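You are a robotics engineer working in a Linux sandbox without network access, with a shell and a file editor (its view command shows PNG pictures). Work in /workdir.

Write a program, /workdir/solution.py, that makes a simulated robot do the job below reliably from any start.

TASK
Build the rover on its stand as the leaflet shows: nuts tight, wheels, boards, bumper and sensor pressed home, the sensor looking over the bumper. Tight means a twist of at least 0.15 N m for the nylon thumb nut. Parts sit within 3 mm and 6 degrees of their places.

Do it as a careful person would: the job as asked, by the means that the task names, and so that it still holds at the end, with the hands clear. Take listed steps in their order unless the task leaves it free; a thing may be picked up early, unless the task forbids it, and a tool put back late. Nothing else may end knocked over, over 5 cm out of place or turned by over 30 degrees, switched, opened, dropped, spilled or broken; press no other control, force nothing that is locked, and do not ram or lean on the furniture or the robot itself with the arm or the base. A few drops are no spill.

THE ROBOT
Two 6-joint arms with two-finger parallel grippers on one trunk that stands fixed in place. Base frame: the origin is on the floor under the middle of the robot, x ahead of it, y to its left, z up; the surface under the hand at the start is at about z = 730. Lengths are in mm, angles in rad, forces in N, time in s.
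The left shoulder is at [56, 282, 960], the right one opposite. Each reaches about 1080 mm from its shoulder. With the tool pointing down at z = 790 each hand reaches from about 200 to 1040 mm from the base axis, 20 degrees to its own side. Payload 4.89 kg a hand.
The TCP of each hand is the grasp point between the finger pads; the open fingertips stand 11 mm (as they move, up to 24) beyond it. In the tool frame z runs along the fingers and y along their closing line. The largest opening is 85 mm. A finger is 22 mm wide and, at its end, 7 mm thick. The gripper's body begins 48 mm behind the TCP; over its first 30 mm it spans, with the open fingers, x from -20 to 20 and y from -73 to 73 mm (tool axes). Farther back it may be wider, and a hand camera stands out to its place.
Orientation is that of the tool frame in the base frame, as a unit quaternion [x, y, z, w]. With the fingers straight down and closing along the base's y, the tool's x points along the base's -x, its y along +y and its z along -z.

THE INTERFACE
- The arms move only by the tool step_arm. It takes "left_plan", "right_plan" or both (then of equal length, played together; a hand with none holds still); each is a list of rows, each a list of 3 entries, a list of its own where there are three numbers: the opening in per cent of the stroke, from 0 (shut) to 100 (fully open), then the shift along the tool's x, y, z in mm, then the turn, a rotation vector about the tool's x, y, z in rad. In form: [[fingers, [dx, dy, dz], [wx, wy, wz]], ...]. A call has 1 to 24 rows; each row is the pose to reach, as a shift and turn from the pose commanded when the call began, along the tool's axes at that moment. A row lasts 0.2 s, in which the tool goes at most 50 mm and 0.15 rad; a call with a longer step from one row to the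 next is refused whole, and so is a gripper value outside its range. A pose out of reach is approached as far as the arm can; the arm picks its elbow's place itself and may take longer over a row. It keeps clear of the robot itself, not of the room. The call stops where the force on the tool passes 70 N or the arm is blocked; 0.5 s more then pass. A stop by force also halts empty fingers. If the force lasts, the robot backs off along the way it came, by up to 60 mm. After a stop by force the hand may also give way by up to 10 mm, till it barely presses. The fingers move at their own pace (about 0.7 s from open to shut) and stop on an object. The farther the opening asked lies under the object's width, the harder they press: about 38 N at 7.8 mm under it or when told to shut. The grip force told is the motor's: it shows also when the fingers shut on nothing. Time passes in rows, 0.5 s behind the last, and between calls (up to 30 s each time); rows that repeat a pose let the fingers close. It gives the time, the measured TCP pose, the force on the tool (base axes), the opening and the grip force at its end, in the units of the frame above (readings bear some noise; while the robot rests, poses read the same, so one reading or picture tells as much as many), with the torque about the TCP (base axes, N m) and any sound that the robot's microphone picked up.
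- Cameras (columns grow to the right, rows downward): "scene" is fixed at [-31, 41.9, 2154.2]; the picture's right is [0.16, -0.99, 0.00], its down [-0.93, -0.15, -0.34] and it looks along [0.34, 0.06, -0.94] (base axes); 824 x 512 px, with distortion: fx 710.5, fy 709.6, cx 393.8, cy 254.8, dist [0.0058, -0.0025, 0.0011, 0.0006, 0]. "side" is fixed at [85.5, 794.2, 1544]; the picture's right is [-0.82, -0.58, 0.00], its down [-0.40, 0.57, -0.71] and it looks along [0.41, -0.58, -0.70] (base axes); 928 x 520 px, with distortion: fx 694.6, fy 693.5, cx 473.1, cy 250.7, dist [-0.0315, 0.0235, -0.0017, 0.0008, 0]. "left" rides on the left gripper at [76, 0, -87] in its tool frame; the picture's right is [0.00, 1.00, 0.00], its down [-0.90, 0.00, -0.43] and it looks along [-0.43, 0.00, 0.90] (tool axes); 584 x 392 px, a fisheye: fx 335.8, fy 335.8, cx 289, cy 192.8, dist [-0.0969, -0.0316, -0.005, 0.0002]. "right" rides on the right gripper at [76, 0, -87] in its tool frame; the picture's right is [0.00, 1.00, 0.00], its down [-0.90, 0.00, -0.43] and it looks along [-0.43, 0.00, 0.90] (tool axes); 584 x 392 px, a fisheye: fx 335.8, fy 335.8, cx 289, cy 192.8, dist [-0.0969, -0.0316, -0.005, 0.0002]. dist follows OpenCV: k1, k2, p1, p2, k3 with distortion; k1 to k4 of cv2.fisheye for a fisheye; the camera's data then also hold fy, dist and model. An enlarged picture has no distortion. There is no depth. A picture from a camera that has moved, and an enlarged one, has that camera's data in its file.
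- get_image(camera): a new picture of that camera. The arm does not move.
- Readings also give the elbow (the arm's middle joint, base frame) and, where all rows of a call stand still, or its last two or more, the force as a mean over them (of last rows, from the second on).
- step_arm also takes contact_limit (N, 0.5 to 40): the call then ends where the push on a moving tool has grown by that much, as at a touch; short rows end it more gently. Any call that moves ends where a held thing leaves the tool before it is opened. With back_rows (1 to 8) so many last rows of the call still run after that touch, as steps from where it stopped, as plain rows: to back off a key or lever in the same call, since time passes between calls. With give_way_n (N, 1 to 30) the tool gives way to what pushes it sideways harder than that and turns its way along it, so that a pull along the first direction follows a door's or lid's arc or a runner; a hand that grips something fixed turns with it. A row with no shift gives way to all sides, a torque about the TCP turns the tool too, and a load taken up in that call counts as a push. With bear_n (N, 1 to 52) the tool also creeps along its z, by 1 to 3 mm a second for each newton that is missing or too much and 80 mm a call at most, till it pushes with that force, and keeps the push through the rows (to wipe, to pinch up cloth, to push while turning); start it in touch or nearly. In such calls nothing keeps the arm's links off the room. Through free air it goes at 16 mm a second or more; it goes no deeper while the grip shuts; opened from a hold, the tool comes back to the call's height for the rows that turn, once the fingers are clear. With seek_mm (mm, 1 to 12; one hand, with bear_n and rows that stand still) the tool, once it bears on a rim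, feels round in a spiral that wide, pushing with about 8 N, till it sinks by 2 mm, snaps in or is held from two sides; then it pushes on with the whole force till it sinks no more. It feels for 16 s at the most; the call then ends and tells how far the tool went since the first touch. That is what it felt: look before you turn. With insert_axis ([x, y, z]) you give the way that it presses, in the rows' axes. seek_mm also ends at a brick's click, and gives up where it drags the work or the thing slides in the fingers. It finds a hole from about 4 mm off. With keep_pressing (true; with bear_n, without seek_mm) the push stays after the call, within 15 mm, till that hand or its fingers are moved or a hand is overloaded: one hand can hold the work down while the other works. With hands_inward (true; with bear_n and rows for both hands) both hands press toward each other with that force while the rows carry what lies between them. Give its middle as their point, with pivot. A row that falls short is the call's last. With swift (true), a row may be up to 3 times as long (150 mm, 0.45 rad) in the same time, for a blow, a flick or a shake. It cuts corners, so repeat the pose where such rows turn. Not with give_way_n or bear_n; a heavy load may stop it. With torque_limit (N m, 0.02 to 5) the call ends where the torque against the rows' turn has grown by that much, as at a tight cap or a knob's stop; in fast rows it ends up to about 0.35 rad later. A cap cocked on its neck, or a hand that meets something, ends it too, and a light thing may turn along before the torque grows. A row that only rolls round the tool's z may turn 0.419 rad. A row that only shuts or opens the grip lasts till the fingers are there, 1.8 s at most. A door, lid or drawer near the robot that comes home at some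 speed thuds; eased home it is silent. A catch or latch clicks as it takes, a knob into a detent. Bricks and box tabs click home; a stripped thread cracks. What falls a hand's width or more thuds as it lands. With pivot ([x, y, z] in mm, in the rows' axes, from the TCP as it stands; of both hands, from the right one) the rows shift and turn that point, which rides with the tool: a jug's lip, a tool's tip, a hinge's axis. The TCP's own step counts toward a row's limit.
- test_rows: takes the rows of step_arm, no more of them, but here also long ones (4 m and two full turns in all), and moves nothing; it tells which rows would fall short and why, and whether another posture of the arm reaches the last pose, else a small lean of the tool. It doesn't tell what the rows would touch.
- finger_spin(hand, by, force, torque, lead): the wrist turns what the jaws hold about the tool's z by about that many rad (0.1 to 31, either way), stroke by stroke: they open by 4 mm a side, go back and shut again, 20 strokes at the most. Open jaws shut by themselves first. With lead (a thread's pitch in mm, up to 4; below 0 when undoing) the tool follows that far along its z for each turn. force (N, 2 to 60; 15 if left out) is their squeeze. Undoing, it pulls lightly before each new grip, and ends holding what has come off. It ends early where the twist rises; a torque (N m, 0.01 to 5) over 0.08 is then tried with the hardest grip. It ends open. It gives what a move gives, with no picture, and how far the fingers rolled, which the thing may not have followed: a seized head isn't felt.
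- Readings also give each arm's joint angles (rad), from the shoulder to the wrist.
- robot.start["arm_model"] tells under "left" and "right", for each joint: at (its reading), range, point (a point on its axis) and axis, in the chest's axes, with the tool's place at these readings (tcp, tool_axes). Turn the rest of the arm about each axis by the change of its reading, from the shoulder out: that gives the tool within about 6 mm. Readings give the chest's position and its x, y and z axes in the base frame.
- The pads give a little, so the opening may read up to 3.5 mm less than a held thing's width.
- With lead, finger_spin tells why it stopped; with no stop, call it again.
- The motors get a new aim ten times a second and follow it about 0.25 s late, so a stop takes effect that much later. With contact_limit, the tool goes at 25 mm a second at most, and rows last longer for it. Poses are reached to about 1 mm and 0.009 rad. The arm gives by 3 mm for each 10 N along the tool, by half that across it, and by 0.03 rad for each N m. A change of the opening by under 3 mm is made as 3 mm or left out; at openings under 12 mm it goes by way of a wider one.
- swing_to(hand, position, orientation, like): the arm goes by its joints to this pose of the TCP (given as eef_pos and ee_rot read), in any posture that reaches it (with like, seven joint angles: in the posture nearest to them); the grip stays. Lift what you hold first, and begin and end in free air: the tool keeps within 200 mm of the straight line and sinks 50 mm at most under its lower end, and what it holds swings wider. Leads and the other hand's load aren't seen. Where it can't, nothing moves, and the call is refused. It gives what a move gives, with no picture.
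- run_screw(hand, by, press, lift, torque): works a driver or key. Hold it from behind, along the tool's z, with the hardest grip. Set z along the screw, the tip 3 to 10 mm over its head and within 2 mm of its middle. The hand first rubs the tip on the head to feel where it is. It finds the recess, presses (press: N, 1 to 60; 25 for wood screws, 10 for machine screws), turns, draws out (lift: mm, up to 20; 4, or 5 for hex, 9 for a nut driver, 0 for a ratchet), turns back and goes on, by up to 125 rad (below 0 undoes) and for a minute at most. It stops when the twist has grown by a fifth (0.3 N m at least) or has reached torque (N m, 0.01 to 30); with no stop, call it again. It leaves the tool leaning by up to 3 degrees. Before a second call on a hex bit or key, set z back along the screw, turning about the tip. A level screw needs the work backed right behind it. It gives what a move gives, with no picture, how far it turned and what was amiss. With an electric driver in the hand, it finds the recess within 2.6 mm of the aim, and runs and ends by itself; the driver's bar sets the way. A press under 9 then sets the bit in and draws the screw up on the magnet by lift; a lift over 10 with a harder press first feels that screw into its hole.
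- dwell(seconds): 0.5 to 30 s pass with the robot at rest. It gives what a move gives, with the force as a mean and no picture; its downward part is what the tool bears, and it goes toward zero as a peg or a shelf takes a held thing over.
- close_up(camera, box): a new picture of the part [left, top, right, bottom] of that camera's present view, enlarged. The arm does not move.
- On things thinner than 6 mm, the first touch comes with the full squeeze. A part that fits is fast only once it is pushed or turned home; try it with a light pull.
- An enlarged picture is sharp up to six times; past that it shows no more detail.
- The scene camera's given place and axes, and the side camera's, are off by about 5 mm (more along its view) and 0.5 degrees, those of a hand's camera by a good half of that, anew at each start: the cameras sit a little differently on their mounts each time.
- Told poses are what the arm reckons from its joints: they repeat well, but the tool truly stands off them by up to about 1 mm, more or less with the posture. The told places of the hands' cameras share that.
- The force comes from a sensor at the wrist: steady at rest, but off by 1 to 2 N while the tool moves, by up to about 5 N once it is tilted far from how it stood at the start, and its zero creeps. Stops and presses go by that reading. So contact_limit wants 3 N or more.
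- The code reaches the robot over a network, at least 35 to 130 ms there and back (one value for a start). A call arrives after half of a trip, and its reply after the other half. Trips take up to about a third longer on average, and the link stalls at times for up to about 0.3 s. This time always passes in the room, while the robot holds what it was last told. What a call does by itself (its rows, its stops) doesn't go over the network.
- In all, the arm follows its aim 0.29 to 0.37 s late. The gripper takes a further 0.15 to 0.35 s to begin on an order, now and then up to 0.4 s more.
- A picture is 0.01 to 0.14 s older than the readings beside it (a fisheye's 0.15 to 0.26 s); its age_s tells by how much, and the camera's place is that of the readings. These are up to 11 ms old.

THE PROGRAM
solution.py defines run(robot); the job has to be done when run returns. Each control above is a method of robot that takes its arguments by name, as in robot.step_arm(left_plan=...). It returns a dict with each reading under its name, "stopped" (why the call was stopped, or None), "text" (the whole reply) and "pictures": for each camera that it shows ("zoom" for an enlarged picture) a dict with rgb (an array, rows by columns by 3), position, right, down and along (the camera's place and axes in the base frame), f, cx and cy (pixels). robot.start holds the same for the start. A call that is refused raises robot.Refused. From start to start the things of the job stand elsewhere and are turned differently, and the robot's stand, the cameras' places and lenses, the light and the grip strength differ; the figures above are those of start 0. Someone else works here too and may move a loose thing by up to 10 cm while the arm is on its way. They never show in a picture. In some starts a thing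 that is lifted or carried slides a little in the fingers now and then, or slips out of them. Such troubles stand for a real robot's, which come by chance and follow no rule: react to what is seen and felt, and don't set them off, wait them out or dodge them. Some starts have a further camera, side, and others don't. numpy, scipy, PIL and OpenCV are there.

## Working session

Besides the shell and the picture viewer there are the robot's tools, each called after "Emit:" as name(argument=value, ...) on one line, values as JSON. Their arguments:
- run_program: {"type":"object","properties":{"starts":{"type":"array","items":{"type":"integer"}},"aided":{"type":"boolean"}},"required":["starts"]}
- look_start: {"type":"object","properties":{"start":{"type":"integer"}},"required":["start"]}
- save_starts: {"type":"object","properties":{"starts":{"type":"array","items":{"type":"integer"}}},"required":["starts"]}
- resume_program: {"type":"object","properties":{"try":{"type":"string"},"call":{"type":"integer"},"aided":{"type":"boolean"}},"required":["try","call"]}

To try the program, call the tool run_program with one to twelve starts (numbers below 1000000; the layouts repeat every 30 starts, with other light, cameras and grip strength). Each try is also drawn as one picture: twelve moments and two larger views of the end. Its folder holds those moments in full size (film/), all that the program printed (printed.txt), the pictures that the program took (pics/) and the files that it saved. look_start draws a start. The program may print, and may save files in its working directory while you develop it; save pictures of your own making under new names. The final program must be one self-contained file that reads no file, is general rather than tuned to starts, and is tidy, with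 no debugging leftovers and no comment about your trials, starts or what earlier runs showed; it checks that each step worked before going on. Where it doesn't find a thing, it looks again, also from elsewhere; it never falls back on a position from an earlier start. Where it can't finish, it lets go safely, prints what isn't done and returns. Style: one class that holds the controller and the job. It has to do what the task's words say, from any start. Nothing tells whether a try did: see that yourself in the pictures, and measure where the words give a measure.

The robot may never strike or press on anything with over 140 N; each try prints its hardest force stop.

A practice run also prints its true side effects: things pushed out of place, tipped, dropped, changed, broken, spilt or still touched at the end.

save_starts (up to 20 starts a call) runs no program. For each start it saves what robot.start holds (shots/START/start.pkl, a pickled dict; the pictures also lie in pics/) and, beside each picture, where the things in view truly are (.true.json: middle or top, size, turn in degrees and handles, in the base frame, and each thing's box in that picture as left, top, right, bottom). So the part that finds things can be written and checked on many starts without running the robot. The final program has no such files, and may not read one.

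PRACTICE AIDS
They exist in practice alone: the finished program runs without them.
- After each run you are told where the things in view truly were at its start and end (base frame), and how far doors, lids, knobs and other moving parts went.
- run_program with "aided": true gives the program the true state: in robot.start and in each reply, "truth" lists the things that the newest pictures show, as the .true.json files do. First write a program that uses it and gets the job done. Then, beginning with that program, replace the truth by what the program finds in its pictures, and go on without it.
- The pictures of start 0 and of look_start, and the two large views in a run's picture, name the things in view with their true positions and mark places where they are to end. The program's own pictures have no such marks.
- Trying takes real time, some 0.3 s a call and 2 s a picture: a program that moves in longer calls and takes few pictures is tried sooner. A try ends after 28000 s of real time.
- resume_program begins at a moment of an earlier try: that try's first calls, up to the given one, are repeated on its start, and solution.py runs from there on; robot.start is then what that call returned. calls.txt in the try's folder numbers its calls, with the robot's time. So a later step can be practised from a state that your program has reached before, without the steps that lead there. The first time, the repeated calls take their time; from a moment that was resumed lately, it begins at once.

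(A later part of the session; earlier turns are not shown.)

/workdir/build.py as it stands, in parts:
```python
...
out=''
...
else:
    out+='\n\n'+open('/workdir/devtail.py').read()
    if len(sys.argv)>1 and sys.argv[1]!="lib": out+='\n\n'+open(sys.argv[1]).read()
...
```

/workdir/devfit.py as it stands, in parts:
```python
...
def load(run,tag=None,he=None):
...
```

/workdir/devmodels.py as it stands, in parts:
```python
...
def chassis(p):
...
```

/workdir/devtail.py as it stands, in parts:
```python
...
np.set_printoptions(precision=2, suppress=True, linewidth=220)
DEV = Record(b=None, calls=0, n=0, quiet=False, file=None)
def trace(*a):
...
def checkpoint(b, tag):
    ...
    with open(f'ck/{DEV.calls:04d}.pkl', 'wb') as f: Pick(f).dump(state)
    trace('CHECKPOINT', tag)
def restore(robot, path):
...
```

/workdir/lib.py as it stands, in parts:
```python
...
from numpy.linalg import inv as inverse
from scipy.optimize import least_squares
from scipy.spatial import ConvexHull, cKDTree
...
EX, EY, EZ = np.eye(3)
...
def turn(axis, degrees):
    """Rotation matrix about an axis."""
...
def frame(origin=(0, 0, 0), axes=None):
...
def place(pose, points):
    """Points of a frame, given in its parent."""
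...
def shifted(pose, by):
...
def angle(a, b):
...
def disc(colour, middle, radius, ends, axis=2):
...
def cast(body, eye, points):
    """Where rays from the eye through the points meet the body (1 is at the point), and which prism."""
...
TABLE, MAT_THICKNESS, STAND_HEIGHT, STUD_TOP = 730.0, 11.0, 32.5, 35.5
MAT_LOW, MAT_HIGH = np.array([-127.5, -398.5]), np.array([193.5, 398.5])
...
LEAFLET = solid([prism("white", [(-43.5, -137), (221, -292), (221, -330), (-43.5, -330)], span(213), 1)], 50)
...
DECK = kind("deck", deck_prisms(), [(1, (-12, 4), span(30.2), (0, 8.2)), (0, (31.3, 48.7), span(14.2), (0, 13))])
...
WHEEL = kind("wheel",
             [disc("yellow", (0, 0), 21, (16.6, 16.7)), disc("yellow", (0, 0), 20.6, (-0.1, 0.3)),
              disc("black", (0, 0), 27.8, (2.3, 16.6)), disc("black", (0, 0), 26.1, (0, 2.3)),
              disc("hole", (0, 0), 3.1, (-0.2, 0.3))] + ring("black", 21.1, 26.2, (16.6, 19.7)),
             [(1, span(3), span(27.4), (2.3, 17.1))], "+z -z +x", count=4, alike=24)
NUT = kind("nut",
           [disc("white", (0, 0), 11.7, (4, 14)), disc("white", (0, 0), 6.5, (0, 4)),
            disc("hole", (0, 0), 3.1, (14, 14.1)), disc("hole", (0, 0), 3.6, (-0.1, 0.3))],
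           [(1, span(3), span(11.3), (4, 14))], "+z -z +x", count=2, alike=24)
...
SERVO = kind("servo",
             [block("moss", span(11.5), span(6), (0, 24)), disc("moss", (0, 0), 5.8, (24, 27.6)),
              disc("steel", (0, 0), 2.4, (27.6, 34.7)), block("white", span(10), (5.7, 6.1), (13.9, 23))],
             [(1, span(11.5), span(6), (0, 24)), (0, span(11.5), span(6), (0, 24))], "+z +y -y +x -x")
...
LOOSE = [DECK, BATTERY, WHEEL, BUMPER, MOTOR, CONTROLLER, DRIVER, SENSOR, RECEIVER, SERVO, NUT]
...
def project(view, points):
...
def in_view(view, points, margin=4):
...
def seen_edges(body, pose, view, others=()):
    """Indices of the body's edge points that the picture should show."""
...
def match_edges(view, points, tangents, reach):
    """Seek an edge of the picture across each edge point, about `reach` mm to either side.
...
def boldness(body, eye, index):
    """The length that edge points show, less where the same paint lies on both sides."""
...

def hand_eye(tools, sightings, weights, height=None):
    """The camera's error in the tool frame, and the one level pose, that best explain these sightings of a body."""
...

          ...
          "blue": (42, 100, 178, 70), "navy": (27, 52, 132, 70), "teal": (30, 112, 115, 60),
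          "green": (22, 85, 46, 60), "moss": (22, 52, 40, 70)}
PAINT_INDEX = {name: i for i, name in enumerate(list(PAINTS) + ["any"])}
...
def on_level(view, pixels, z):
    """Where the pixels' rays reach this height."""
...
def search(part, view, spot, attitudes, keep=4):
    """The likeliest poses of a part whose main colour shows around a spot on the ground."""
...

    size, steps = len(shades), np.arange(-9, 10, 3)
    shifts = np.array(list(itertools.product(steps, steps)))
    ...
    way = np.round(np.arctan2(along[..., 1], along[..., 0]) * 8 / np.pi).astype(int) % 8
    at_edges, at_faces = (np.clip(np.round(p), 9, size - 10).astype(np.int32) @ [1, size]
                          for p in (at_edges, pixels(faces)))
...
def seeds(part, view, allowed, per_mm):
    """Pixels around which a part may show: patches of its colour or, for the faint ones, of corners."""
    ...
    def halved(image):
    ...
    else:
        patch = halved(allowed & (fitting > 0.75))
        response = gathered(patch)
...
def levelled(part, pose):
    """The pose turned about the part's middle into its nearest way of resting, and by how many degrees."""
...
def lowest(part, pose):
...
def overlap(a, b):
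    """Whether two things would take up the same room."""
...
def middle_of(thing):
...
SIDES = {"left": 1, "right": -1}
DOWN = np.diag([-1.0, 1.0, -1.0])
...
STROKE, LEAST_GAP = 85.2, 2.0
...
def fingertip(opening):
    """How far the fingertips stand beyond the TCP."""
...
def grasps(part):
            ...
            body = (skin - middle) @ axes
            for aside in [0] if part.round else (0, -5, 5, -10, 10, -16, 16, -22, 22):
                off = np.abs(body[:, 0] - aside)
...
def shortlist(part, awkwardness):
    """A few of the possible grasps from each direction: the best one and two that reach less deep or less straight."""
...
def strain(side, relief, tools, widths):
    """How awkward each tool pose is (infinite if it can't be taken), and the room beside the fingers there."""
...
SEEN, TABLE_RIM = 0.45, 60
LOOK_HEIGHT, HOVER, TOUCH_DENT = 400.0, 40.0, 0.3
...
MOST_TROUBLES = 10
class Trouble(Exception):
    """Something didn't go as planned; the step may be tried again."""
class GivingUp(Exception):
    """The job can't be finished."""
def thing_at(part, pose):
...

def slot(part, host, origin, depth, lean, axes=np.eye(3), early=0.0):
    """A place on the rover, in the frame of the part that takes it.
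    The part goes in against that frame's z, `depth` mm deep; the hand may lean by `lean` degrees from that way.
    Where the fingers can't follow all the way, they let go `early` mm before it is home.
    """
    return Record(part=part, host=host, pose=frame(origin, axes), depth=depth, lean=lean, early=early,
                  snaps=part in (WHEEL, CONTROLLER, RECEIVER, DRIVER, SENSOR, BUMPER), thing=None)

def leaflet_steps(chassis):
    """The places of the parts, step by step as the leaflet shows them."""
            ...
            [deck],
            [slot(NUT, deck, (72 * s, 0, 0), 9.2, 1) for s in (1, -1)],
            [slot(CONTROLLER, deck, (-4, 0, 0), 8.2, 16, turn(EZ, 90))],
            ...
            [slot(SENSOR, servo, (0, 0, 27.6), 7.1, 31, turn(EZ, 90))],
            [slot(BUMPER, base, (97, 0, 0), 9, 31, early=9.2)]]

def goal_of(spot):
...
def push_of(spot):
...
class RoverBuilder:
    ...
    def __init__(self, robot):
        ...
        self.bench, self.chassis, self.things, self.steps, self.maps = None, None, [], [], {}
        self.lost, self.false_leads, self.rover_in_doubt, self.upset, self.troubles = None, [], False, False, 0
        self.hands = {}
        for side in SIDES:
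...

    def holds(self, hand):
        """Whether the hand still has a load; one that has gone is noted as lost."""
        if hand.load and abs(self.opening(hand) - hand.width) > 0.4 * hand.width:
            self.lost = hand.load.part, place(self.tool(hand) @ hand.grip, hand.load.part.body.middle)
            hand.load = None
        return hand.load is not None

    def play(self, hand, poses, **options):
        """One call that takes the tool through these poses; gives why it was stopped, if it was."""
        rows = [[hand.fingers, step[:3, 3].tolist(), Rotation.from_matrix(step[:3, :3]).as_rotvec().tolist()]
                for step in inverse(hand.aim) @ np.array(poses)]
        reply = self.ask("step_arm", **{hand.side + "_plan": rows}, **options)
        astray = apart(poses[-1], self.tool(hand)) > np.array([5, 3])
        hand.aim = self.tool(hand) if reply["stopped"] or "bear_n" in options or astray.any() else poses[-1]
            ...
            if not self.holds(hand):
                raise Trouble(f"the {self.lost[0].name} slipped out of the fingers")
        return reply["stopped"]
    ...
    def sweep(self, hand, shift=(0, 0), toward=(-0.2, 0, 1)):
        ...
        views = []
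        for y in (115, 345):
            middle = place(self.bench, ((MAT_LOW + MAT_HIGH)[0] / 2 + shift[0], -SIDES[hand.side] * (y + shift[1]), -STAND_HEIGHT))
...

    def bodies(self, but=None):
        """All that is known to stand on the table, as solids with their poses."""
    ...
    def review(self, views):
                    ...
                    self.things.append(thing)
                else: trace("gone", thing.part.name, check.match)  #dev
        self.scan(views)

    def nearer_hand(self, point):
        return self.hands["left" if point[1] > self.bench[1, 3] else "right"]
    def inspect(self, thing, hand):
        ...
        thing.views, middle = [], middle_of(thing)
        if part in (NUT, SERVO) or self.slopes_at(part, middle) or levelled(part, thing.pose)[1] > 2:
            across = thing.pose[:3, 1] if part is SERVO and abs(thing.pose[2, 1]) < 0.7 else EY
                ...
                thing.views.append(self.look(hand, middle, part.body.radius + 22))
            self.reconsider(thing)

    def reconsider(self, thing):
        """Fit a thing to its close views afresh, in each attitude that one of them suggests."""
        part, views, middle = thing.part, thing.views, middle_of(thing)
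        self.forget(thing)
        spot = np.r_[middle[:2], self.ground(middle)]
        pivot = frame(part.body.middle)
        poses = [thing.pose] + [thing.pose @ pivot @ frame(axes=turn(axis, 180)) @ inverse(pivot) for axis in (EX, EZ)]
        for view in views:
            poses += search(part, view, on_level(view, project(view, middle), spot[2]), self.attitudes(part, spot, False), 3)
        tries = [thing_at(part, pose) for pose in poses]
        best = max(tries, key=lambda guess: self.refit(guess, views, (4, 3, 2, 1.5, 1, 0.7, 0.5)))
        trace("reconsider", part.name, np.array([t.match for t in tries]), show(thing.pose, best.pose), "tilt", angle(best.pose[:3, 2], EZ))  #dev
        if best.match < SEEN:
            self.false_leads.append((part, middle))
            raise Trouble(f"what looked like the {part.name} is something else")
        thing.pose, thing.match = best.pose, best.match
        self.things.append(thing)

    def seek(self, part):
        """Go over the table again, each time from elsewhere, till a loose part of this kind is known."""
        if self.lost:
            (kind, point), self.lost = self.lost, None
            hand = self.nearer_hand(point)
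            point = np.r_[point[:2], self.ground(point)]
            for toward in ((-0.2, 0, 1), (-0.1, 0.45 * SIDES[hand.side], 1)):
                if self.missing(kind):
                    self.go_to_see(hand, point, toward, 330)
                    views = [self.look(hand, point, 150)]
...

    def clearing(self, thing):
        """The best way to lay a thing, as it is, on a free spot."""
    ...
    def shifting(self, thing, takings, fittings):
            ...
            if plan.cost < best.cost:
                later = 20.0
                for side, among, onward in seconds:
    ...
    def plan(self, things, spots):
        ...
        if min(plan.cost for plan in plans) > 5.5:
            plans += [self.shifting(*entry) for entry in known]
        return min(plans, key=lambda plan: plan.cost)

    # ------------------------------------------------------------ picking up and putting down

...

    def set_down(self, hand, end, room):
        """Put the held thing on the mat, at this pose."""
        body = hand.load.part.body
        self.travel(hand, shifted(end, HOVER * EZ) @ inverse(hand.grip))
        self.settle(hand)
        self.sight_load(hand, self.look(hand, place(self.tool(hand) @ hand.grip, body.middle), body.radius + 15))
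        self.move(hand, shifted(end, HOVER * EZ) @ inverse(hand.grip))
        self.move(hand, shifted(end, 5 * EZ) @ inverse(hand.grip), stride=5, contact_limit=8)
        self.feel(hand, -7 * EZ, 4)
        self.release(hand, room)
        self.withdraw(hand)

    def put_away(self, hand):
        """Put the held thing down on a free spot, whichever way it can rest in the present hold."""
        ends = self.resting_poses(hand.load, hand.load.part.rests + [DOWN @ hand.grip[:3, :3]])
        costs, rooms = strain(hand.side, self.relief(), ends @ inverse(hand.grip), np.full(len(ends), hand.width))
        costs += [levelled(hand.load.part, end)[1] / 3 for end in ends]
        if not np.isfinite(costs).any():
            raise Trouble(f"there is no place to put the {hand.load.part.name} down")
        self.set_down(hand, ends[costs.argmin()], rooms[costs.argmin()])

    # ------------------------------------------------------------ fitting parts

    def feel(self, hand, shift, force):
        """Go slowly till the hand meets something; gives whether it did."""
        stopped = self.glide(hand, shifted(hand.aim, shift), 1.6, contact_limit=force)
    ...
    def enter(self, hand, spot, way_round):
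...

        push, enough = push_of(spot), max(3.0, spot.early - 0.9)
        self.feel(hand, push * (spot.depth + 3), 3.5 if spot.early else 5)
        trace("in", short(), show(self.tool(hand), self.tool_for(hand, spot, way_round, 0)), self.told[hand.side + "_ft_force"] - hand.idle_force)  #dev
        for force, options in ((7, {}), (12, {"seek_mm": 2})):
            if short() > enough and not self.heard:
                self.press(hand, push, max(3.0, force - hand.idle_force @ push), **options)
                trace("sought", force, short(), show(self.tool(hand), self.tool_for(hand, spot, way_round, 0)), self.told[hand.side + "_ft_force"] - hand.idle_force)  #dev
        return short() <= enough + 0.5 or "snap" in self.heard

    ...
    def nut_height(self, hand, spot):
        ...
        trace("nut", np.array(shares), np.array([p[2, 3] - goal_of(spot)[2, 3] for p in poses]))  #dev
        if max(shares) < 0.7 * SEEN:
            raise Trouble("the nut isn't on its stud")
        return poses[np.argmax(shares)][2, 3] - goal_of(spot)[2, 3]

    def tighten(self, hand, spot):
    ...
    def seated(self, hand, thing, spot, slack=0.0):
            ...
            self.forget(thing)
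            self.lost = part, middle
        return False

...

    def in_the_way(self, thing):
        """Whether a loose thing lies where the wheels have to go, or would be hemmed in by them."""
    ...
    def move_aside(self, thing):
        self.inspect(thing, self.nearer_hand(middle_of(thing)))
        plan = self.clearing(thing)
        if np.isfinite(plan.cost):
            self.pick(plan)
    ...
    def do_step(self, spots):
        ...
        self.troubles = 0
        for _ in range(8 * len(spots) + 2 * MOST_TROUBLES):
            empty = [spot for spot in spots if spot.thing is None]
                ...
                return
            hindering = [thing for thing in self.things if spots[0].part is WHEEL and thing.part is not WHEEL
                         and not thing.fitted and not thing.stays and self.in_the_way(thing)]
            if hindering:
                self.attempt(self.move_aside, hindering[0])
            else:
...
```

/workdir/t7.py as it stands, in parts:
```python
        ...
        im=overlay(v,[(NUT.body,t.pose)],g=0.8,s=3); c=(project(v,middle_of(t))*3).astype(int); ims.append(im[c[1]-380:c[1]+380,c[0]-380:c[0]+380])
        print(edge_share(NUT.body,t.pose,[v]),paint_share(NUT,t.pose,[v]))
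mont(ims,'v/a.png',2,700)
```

View /workdir/v/a.png

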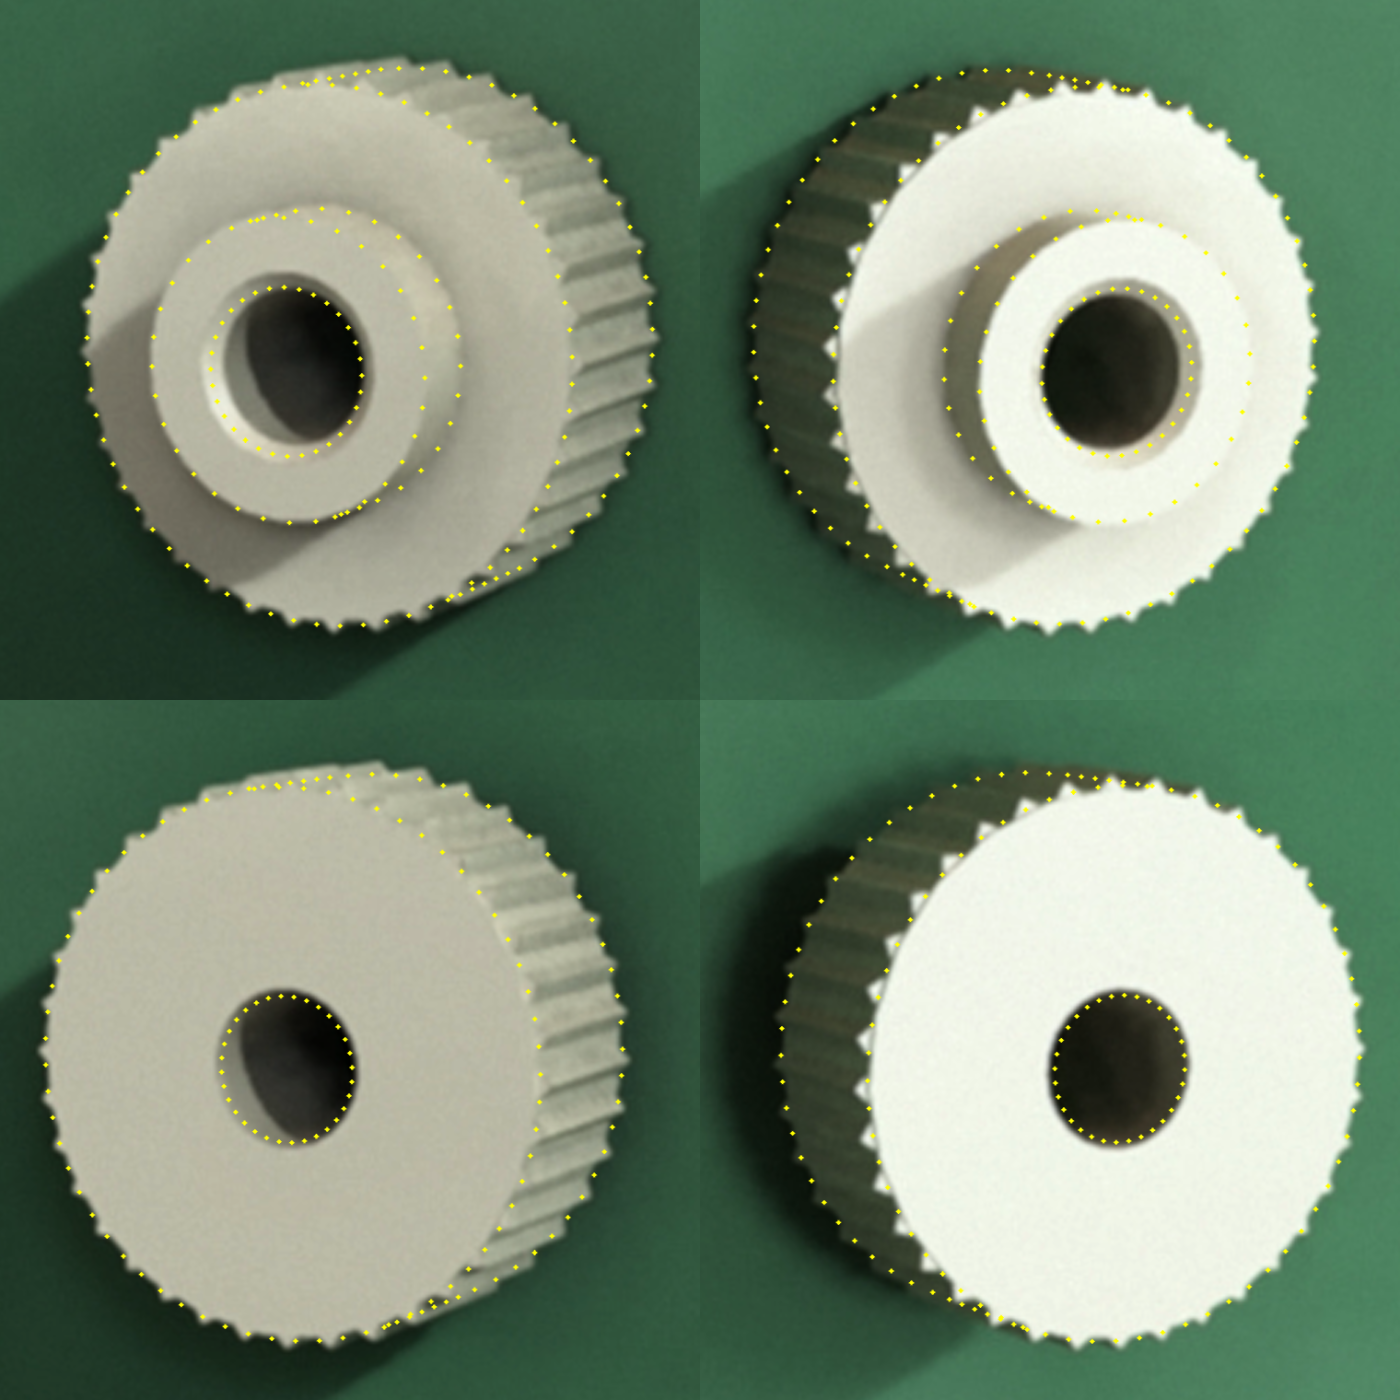

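```bash
cd /workdir; cp -r src src_018; cat > ed.py <<'E'
import re,glob
def sub(f,a,b,n=1):
    p=glob.glob(f'/workdir/src/{f}*.py')[0]; t=open(p).read()
    assert t.count(a)>=1,(f,a[:60]); assert n==0 or t.count(a)==n,(f,a[:60],t.count(a))
    open(p,'w').write(t.replace(a,b))
def method(f,name,new):
    """replace a whole def (method or function) by new text"""
    p=glob.glob(f'/workdir/src/{f}*.py')[0]; t=open(p).read()
    m=re.search(r'^( *)def '+name+r'\(',t,re.M); ind=m.group(1)
    e=re.search(r'\n+(?= {0,%d}\S)'%len(ind),t[m.end():])
    end=m.end()+e.start() if e else len(t.rstrip('\n'))
    new=new.strip('\n')
    open(p,'w').write(t[:m.start()]+new+t[end:] if new else t[:m.start()].rstrip('\n')+t[end:])
E
python3 - <<'E'
from ed import *
sub('a','from scipy.optimize','from scipy.ndimage import binary_fill_holes\nfrom scipy.optimize')
sub('b','''disc("white", (0, 0), 6.5, (0, 4)),
            disc("hole", (0, 0), 3.1, (14, 14.1)), disc("hole", (0, 0), 3.6, (-0.1, 0.3))]''','''disc("ivory", (0, 0), 6.5, (0, 4)),
            disc("hole", (0, 0), 3.4, (14, 14.1)), disc("hole", (0, 0), 3.7, (-0.1, 0.3))]''')
sub('d','''"moss": (22, 52, 40, 70)}''','''"moss": (22, 52, 40, 70), "ivory": (185, 183, 178, 20)}''')
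method('c','edge_share','''
def edge_lengths(body, pose, views, others=(), within=0.6):
    """What length of a body's edges the pictures bear out, and what length they should show."""
    good, total = 0.0, 1e-6
    for view in views:
        index = seen_edges(body, pose, view, others)
        if len(index) > 5:
            _, gap, clear = match_edges(view, place(pose, body.points[index]),
                                        body.tangents[index] @ pose[:3, :3].T, 1.5 * within)
            weight = boldness(body, place(inverse(pose), view.pose[:3, 3]), index)
            good += np.sum(weight * np.clip(1.6 * clear - 0.4, 0, 1) * np.exp(-0.5 * (gap / within) ** 2))
            total += weight.sum()
    return good, total


def edge_share(body, pose, views, others=(), within=0.6):
    """The share of a body's visible edges that the pictures bear out."""
    return np.divide(*edge_lengths(body, pose, views, others, within))
''')
sub('d','patch = halved(allowed & (fitting > 0.75))','patch = halved(binary_fill_holes(allowed & (fitting > 0.75)))')
sub('d','np.arange(-9, 10, 3)','np.arange(-12, 13, 3)')
sub('d','np.clip(np.round(p), 9, size - 10)','np.clip(np.round(p), 12, size - 13)')
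method('d','covered','''
def covered(view, bodies, paint=None):
    """A mask of the pixels that the bodies, given with their poses, take up; or only their prisms of one paint."""
    mask = np.zeros(view.shades.shape, np.uint8)
    for body, pose in bodies:
        for colour, rings in body.prisms:
            corners = place(pose, rings.reshape(-1, 3))
            if paint in (None, colour) and place(inverse(view.pose), corners)[:, 2].min() > 10:
                cv2.fillConvexPoly(mask, cv2.convexHull(np.round(project(view, corners)).astype(np.int32)), 1)
    return cv2.dilate(mask, np.ones((9, 9))) > 0
''')
sub('f','for aside in [0] if part.round else (0, -5, 5, -10, 10, -16, 16, -22, 22):','for aside in (0, -5, 5, -10, 10, -16, 16, -22, 22)[:1 if part is WHEEL else 3 if part is NUT else None]:')
sub('g','''def slot(part, host, origin, depth, lean, axes=np.eye(3), early=0.0):''','''def slot(part, host, origin, depth, lean, axes=np.eye(3), early=0.0, entered=3.0):''')
sub('g','''    Where the fingers can't follow all the way, they let go `early` mm before it is home.
''','''    Where the fingers can't follow all the way, they let go `early` mm before it is home.
    Within `entered` mm of home it is past the rim.
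''')
sub('g','''lean=lean, early=early,
''','''lean=lean, early=early, entered=entered,
''')
sub('g','(72 * s, 0, 0), 9.2, 1)','(72 * s, 0, 0), 9.2, 1, entered=7.2)')
sub('g','early=9.2)','early=9.2, entered=8.3)')
sub('g','''        self.lost, self.false_leads, self.rover_in_doubt, self.upset, self.troubles = None, [], False, False, 0
''','''        self.lost, self.tumbled, self.false_leads = [], set(), []
        self.rover_in_doubt, self.upset, self.troubles = False, False, 0
''')
method('g','holds','''
    def holds(self, hand):
        """Whether the hand still has a load; one that has gone is noted as lost."""
        if hand.load and abs(self.opening(hand) - hand.width) > 0.4 * hand.width:
            self.lose(hand.load.part, place(self.tool(hand) @ hand.grip, hand.load.part.body.middle))
            hand.load = None
        return hand.load is not None

    def lose(self, part, point):
        """Note that a part has fallen near this point, and may lie any way."""
        self.lost.append((part, point))
        self.tumbled.add(part.name)
''')
sub('g','{self.lost[0].name}','{self.lost[-1][0].name}')
sub('h','for y in (115, 345):','for y in (75, 230, 380):')
sub('k','''            self.lost = part, middle
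''','''            self.lose(part, middle)
''')

method('i','sightings','''
    def behind(self, view, pixel):
        """The point of the rover, or else of the mat or the table, that lies behind a pixel."""
        eye, mat = view.pose[:3, 3], self.bench[2, 3] - STAND_HEIGHT
        spot = on_level(view, pixel, self.ground(on_level(view, pixel, mat + 10)))
        reaches = [cast(thing.part.body, place(inverse(thing.pose), eye), place(inverse(thing.pose), [spot]))[0][0]
                   for thing in self.things if thing.fitted]
        return eye + min(1, *reaches) * (spot - eye)

    def sightings(self, part, view, any_way):
        """All parts of a kind that one picture shows where nothing is known to be; if `any_way`, on the rover too."""
        rows, columns = np.indices(view.shades.shape)
        mat, margin = self.bench[2, 3] - STAND_HEIGHT, 350 if any_way else 130
        local = place(inverse(self.bench), on_level(view, np.dstack([columns, rows])[::4, ::4], mat))[..., :2]
        near = np.all((local > MAT_LOW - margin) & (local < MAT_HIGH + [TABLE_RIM, margin]), -1)
        rover, loose = ([(t.part.body, t.pose) for t in self.things if t.fitted == fitted] for fitted in (True, False))
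        allowed = cv2.resize(near.astype(np.uint8), view.shades.shape[::-1]) > 0
        allowed &= ~covered(view, [(LEAFLET, self.bench)] + loose + view.own)
        allowed &= ~covered(view, rover, part.body.prisms[0][0] if any_way else None)
        found = []
        for pixel in seeds(part, view, allowed, view.f / (view.pose[2, 3] - mat)):
            spot = self.behind(view, pixel)
            levels = spot[2] + np.array([0, -12, 12] if spot[2] > mat + 1 else [0])
            tries = [thing_at(part, pose) for level in levels for pose in
                     search(part, view, on_level(view, pixel, level), self.attitudes(part, spot, any_way))]
            tries = [t for t in tries if in_view(view, place(t.pose, part.body.hull), 0).mean() > 0.85]
            if tries:
                best = max(tries, key=lambda thing: self.refit(thing, [view]))
                doubts = sum(kind is part and np.linalg.norm(point - middle_of(best)) < 15 for kind, point in self.false_leads)
                if best.match > SEEN + 0.06 * doubts:
                    found.append(best)
        return found
''')
method('i','scan','''
    def scan(self, views):
        """Search the pictures for the parts whose places are not known."""
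        for part in LOOSE:
            if self.missing(part):
                found = [thing for view in views for thing in self.sightings(part, view, part.name in self.tumbled)]
                for thing in sorted(found, key=lambda thing: -thing.match):
                    if self.missing(part) and not any(overlap(thing, other) for other in self.things):
                        self.things.append(thing)
                        if self.steps: trace("found", part.name, thing.match, middle_of(thing), "up", thing.pose[2, :3])  #dev
''')
sub('i','''                else: trace("gone", thing.part.name, check.match)  #dev
''','''                else:
                    trace("gone", thing.part.name, check.match)  #dev
                    self.lost.append((thing.part, middle_of(thing)))
''')
sub('i','''        if part in (NUT, SERVO) or self.slopes_at(part, middle) or levelled(part, thing.pose)[1] > 2:''',
'''        if (part in (NUT, SERVO) or part.name in self.tumbled or self.slopes_at(part, middle)
                or levelled(part, thing.pose)[1] > 2):''')
method('i','reconsider','''
    def reconsider(self, thing):
        """Fit a thing to its close views afresh, in each attitude that one of them suggests."""
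        def evidence(guess):
            return (guess.match - 0.3) * edge_lengths(part.body, guess.pose, views, self.bodies())[1]

        part, views, middle = thing.part, thing.views, middle_of(thing)
        self.forget(thing)
        level = lowest(part, thing.pose) if lowest(part, thing.pose) > self.ground(middle) + 8 else self.ground(middle)
        attitudes = self.attitudes(part, middle, part.name in self.tumbled)
        pivot = frame(part.body.middle)
        poses = [thing.pose] + [thing.pose @ pivot @ frame(axes=turn(axis, 180)) @ inverse(pivot) for axis in (EX, EZ)]
        for view in views:
            poses += search(part, view, on_level(view, project(view, middle), level), attitudes, 3)
        tries = [thing_at(part, pose) for pose in poses]
        likeliest = max(self.refit(guess, views, (4, 3, 2, 1.5, 1, 0.7, 0.5)) for guess in tries)
        best = max((guess for guess in tries if guess.match >= 0.85 * likeliest), key=evidence)
        trace("reconsider", part.name, np.array([t.match for t in tries]), np.round([evidence(t) for t in tries]), show(thing.pose, best.pose), "tilt", angle(best.pose[:3, 2], EZ))  #dev
        if likeliest < SEEN:
            self.false_leads.append((part, middle))
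            self.lost.append((part, middle))
            raise Trouble(f"what looked like the {part.name} is something else")
        corners = place(best.pose, part.body.hull)
        thing.pose = shifted(best.pose, EZ * np.clip(np.max(self.ground(corners) - corners[:, 2]), 0, 1.5))
        thing.match = best.match
        self.things.append(thing)
''')
method('i','seek','''
    def track_down(self):
        """Look for a part that has gone astray: around where it was last, from several sides, then on that side."""
        part, point = self.lost.pop()
        hand = self.nearer_hand(point)
        point = np.r_[point[:2], self.ground(point) + 10]
        for toward, distance in (((-0.2, 0, 1), 330), ((-0.1, 0.5, 1), 330), ((-0.1, -0.5, 1), 330), ((-0.5, 0, 1), 400)):
            if self.missing(part):
                self.go_to_see(hand, point, toward, distance)
                self.review([self.look(hand, point, 0.48 * distance)])
        if self.missing(part):
            self.review(self.sweep(hand))

    def seek(self, part):
        """Go over the table again, each time from elsewhere, till a loose part of this kind is known."""
        for shift, toward in (((0, -40), (-0.2, 0, 1)), ((40, 60), (-0.4, 0.3, 1)), ((-20, -90), (0, -0.3, 1)),
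                              ((20, 170), (-0.3, 0, 1))):
            for hand in sorted(self.hands.values(), key=lambda hand: -hand.aim[0, 3]):
                if self.loose(part):
                    return
                self.review(self.sweep(hand, shift, toward))
            if not self.loose(part):
                self.tumbled.add(part.name)
        if not self.loose(part):
            raise GivingUp(f"the {part.name} is nowhere to be seen")
''')

method('j','clearing','''
    def laying(self, thing, attitudes):
        """The best way to put a thing on a free spot in one of these attitudes."""
        plans, ends = [Record(cost=np.inf)], self.resting_poses(thing, attitudes)
        for side in SIDES:
            taking = self.holding(side, thing, thing.pose @ thing.part.turns)
            among = shortlist(thing.part, taking.costs)
            if len(among) and len(ends):
                plans.append(self.transfer(side, thing, taking, self.holding(side, thing, ends, among=among), among=among))
        return min(plans, key=lambda plan: plan.cost)

    def righting(self, thing):
        """The way to let go of a thing on a free spot as nearly upright as one hold can bring it."""
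        for tilt in (0, 30, 45, 60, 75, 90, 120, 150, 180):
            plan = self.laying(thing, [turn(axis, tilt) for axis in (EX, -EX, EY, -EY)[:1 if thing.part.round else 4]])
            if np.isfinite(plan.cost):
                break
        return plan
''')
sub('j','later = 20.0','later = np.inf')
sub('j','''            plans += [self.shifting(*entry) for entry in known]
''','''            plans += [self.shifting(*entry) for entry in known]
        if min(plan.cost for plan in plans) == np.inf:
            plans += [self.righting(thing) for thing in things]
''')

method('k','set_down','''
    def set_down(self, hand, end, room):
        """Put the held thing on the mat at this pose, or as near as the fingers can come."""
        body = hand.load.part.body
        self.travel(hand, shifted(end, HOVER * EZ) @ inverse(hand.grip))
        self.settle(hand)
        self.sight_load(hand, self.look(hand, place(self.tool(hand) @ hand.grip, body.middle), body.radius + 15))
        tool = end @ inverse(hand.grip)
        self.move(hand, shifted(tool, HOVER * EZ))
        if not self.glide(hand, shifted(tool, 6 * EZ), 5, contact_limit=6):
            self.feel(hand, -8 * EZ, 4)
        if levelled(hand.load.part, end)[1] > 5:
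            self.tumbled.add(hand.load.part.name)
        self.release(hand, room)
        self.withdraw(hand)
''')
method('k','put_away','''
    def put_away(self, hand):
        """Put the held thing down on a free spot, whichever way it can rest in the present hold."""
        part = hand.load.part
        ends = self.resting_poses(hand.load, part.rests + [DOWN @ hand.grip[:3, :3]])
        for above in (0, 5, 12, 25):
            tools = frame(above * EZ) @ ends @ inverse(hand.grip)
            costs, rooms = strain(hand.side, self.relief(), tools, np.full(len(ends), hand.width))
            if np.isfinite(costs).any():
                best = np.argmin(costs + [levelled(part, end)[1] / 3 for end in ends])
                return self.set_down(hand, ends[best], rooms[best])
        raise Trouble(f"there is no place to put the {part.name} down")
''')
sub('k','''        push, enough = push_of(spot), max(3.0, spot.early - 0.9)
''','''        push = push_of(spot)
''')
sub('k','''((7, {}), (12, {"seek_mm": 2})):
            if short() > enough and''','''((7, {}), (7, {}), (12, {"seek_mm": 2})):
            if short() > spot.entered and''')
sub('k','return short() <= enough + 0.5','return short() <= spot.entered + 0.5')
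sub('k','''        if max(shares) < 0.7 * SEEN:
            raise Trouble("the nut isn't on its stud")
        return poses[np.argmax(shares)][2, 3] - goal_of(spot)[2, 3]
''','''        height = poses[np.argmax(shares)][2, 3] - goal_of(spot)[2, 3]
        if max(shares) < 0.7 * SEEN or height < -2:
            self.tumbled.add(NUT.name)
            raise Trouble("the nut doesn't sit properly on its stud")
        return height
''')

method('l','in_the_way','''
    def in_the_way(self, thing, wanted):
        """Whether a loose thing lies on the rover or, when the wheels are wanted, would hinder or be hemmed in by them."""
        x, y, z = place(inverse(self.chassis.pose) @ thing.pose, thing.part.body.hull).T
        width = np.where(z > 13 - STAND_HEIGHT, 125, 92) if wanted is WHEEL and thing.part is not WHEEL else 70 * (z > -3)
        return not thing.fitted and not thing.stays and np.any((np.abs(x) < 115) & (np.abs(y) < width))
''')
sub('l','''        plan = self.clearing(thing)
        if np.isfinite(plan.cost):''','''        plan = self.laying(thing, [levelled(thing.part, thing.pose)[0][:3, :3]])
        if not np.isfinite(plan.cost):
            plan = self.righting(thing)
        if np.isfinite(plan.cost):''')
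sub('l','''            hindering = [thing for thing in self.things if spots[0].part is WHEEL and thing.part is not WHEEL
                         and not thing.fitted and not thing.stays and self.in_the_way(thing)]
            if hindering:
''','''            hindering = [thing for thing in self.things if self.in_the_way(thing, spots[0].part)]
            self.lost = [(part, point) for part, point in self.lost if self.missing(part)]
            if self.lost:
                self.attempt(self.track_down)
            elif hindering:
''')
sub('l','range(8 * len(spots) + 2 * MOST_TROUBLES)','range(8 * len(spots) + 3 * MOST_TROUBLES)')
E
python3 build.py lib; cat > t8.py <<'E'
exec(open('/workdir/sv.py').read().split("if __name__")[0])
def old(path):
    b=restore(None,path); b.lost=[]; b.tumbled=set(); return b
d=rundir('018_start16')
for ns,nx in (((722,725),729),((746,749),753),((771,774),777),((698,701),704)):
    b=old(f'{d}/ck/0713.pkl'); vs=[load_view(f'{d}/views/{n:04d}.pkl') for n in ns]
    w=load_view(f'{d}/views/{nx:04d}.pkl'); b.things=w.things
    t=[t for t in w.things if t.part is NUT and not t.fitted][0]; t.views=vs
    t0=time.time(); b.reconsider(t); t1=time.time()
    b.steps=leaflet_steps(b.things[0]); b.steps[4][0].host.thing=[x for x in b.things if x.part is DECK][0]
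    p=b.plan([t],b.steps[4][:1]); print(round(t1-t0,1),round(time.time()-t1,1),p.cost,p.hand.side,p.end[2,:3],(p.start@p.grasp)[:3,2],(p.end@p.grasp)[:3,2],place(p.grasp,(0,0,fingertip(p.width))))
for s in (16,17,19):
    d=rundir(f'018_start{s}'); b=old(sorted(glob.glob(d+'/ck/*'))[0]); b.things=b.things[:1]; b.steps=[]
    vs=[load_view(f) for f in sorted(glob.glob(d+'/views/*'))[:20]]; vs=[v for v in vs if v.why=='sweep']
    t0=time.time(); b.scan(vs); print(s,len(vs),round(time.time()-t0,1),[(p.name) for p in LOOSE if b.missing(p)],[(t.part.name[:3],round(float(t.match),2)) for t in b.things])
E
python3 t8.py
```

```text
2095 lines
[713 1601] reconsider nut [0.56 0.59 0.57 0.37 0.54 0.3  0.6  0.27 0.54] [86. 64. 89. 16. 77.  1. 68. -8. 78.] [   0.01   -0.01    0.03   -1.41    1.49 -179.59] tilt 179.26
0.9 2.5 10.658418539533416 right [1. 0. 0.] [ 0.52 -0.47 -0.72] [ 0.35 -0.61 -0.71] [-4.49  0.    6.41]
[713 1601] reconsider nut [0.51 0.56 0.52 0.51 0.36 0.29 0.27 0.57 0.52] [70. 58. 74. 68. 12. -3. -6. 60. 74.] [  -0.02    0.      0.07   -1.14    0.75 -150.01] tilt 179.51
0.7 2.5 10.667411389228985 right [1. 0. 0.] [ 0.52 -0.47 -0.71] [ 0.35 -0.61 -0.71] [-4.49  0.    6.41]
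[713 1601] reconsider nut [0.59 0.54 0.57 0.36 0.51 0.24 0.58 0.51 0.27] [ 64.  80.  61.  14.  70. -13.  63.  68.  -7.] [   0.44   -0.38   17.59 -110.09  141.78    5.02] tilt 179.41
0.7 2.5 10.663740892050052 right [1. 0. 0.] [ 0.54 -0.44 -0.71] [ 0.35 -0.61 -0.71] [-4.49  0.    6.41]
[713 1601] reconsider nut [0.71 0.33 0.7  0.68 0.68 0.26 0.29] [92. 10. 89. 86. 85. -8. -3.] [ 0.05  0.01 -0.01  0.05 -0.08  2.01] tilt 0.35
0.5 2.2 4.852961306174013e-05 right [-0.  0.  1.] [ 0.01 -0.   -1.  ] [-0.  0. -1.] [0.  0.  2.5]
16 7 10.2 ['deck', 'bumper', 'controller', 'receiver'] [('cha', 0.0), ('bat', 0.84), ('whe', 0.76), ('whe', 0.7), ('whe', 0.7), ('whe', 0.68), ('mot', 0.82), ('mot', 0.74), ('mot', 0.7), ('mot', 0.65), ('mot', 0.59), ('sen', 0.75), ('ser', 0.69), ('nut', 0.72), ('nut', 0.65)]
17 7 8.8 ['bumper', 'motor driver', 'receiver'] [('cha', 0.0), ('dec', 0.83), ('bat', 0.94), ('whe', 0.76), ('whe', 0.73), ('whe', 0.72), ('whe', 0.68), ('mot', 0.84), ('mot', 0.69), ('mot', 0.68), ('mot', 0.63), ('con', 0.46), ('sen', 0.58), ('ser', 0.66), ('nut', 0.76), ('nut', 0.75)]
19 7 8.3 ['wheel', 'bumper', 'controller'] [('cha', 0.0), ('dec', 0.83), ('bat', 0.9), ('whe', 0.77), ('whe', 0.73), ('whe', 0.72), ('mot', 0.8), ('mot', 0.77), ('mot', 0.71), ('mot', 0.65), ('mot', 0.7), ('sen', 0.77), ('rec', 0.74), ('ser', 0.52), ('nut', 0.76), ('nut', 0.6)]
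```

```bash
cd /workdir; python3 - <<'E'
from ed import *
sub('i','''        def evidence(guess):
            return (guess.match - 0.3) * edge_lengths(part.body, guess.pose, views, self.bodies())[1]
''','''        def evidence(guess):
            length = edge_lengths(part.body, guess.pose, views, self.bodies())[1]
            return (guess.match - 0.3 - 0.03 * max(0, self.sunk(guess) - 2)) * length
''')
sub('i','best = max((guess for guess in tries if guess.match >= 0.85 * likeliest), key=evidence)','best = max(tries, key=evidence)')
sub('i','''        corners = place(best.pose, part.body.hull)
        thing.pose = shifted(best.pose, EZ * np.clip(np.max(self.ground(corners) - corners[:, 2]), 0, 1.5))
        thing.match = best.match
''','''        thing.pose, thing.match = shifted(best.pose, EZ * np.clip(self.sunk(best), 0, 1.5)), best.match
''')
sub('i','''    def bodies(self''','''    def sunk(self, thing):
        """How deep a thing's pose reaches into the mat or the table."""
        corners = place(thing.pose, thing.part.body.hull)
        return np.max(self.ground(corners) - corners[:, 2])

    def bodies(self''')
t=open('devtail.py').read()
t=t.replace("trace('CHECKPOINT', tag)","trace('CHECKPOINT', tag, 'cpu', round(time.process_time()), 'wall', round(time.time() - DEV.t0))").replace("file=None)","file=None, t0=time.time(), drop=None, rows=None)")
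open('devtail.py','w').write(t)
E
cat > xdrop.py <<'E'
# dev: drop parts on purpose near the end of carries
DROP = Record(p=0.4, most=7, made=0, rng=None, only=None, seen={})
_pick, _play, _ask = RoverBuilder.pick, RoverBuilder.play, RoverBuilder.ask
def pick(self, plan):
    DEV.drop = None
    _pick(self, plan)
    name = plan.thing.part.name
    if DROP.rng is None: DROP.rng = np.random.default_rng(int(abs(self.bench[0, 3]) * 1000) + DEV.calls)
    p = DROP.p * {'motor': .45, 'wheel': .35, 'nut': .8}.get(name, 1.3)
    if plan.spot and DROP.made < DROP.most and DROP.seen.get(name, 0) < 1 and DROP.rng.random() < p and (not DROP.only or name in DROP.only):
        DEV.drop = (plan.end @ plan.grasp)[:2, 3], DROP.rng.uniform(8, 90)
def play(self, hand, poses, **options):
    if DEV.drop is not None and hand.load:
        near = np.flatnonzero(np.linalg.norm(np.array(poses)[:, :2, 3] - DEV.drop[0], axis=1) < DEV.drop[1])
        if len(near) and not options:
            DEV.rows, DEV.drop = (near[0], min(100., 100 * (hand.width + 25) / STROKE)), None
            thing, hand.load = hand.load, None
            DROP.made += 1; DROP.seen[thing.part.name] = DROP.seen.get(thing.part.name, 0) + 1
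            _play(self, hand, poses); hand.fingers = DEV.rows[1]; DEV.rows = None; self.ask("dwell", seconds=1.5)
            point = place(self.tool(hand) @ hand.grip, thing.part.body.middle)
            trace("INJECTED", thing.part.name, point, "from rover", place(inverse(self.chassis.pose), place(poses[near[0]] @ hand.grip, thing.part.body.middle)))
            self.lose(thing.part, point)
            raise Trouble(f"injected drop of the {thing.part.name}")
    return _play(self, hand, poses, **options)
def ask(self, control, **k):
    if DEV.rows is not None:
        for key in k:
            if key.endswith('_plan'):
                for row in k[key][DEV.rows[0]:]: row[0] = DEV.rows[1]
    return _ask(self, control, **k)
RoverBuilder.pick, RoverBuilder.play, RoverBuilder.ask = pick, play, ask
E
python3 build.py lib; python3 t8.py 2>&1 | head -8; python3 build.py xdrop.py
```

```text
2099 lines
[713 1601] reconsider nut [0.56 0.59 0.57 0.37 0.54 0.3  0.6  0.27 0.54] [ 86.  42.  89.  16.  77. -12.  46. -28.  78.] [   0.01   -0.01    0.03   -1.41    1.49 -179.59] tilt 179.26
1.0 2.6 10.658418539533416 right [1. 0. 0.] [ 0.52 -0.47 -0.72] [ 0.35 -0.61 -0.71] [-4.49  0.    6.41]
[713 1601] reconsider nut [0.51 0.56 0.52 0.51 0.36 0.29 0.27 0.57 0.52] [ 70.  36.  74.  68.  12. -15. -25.  39.  74.] [  -0.02    0.      0.07   -1.14    0.75 -150.01] tilt 179.51
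0.8 2.6 10.667411389228985 right [1. 0. 0.] [ 0.52 -0.47 -0.71] [ 0.35 -0.61 -0.71] [-4.49  0.    6.41]
[713 1601] reconsider nut [0.59 0.54 0.57 0.36 0.51 0.24 0.58 0.51 0.27] [ 41.  80.  38.  14.  70. -13.  41.  68. -29.] [   0.44   -0.38   17.59 -110.09  141.78    5.02] tilt 179.41
0.8 2.5 10.663740892050052 right [1. 0. 0.] [ 0.54 -0.44 -0.71] [ 0.35 -0.61 -0.71] [-4.49  0.    6.41]
[713 1601] reconsider nut [0.71 0.33 0.7  0.68 0.68 0.26 0.29] [ 92.  10.  89.  86.  85. -10. -12.] [ 0.05  0.01 -0.01  0.05 -0.08  2.01] tilt 0.35
0.6 2.3 4.852961306174013e-05 right [-0.  0.  1.] [ 0.01 -0.   -1.  ] [-0.  0. -1.] [0.  0.  2.5]
2132 lines
```

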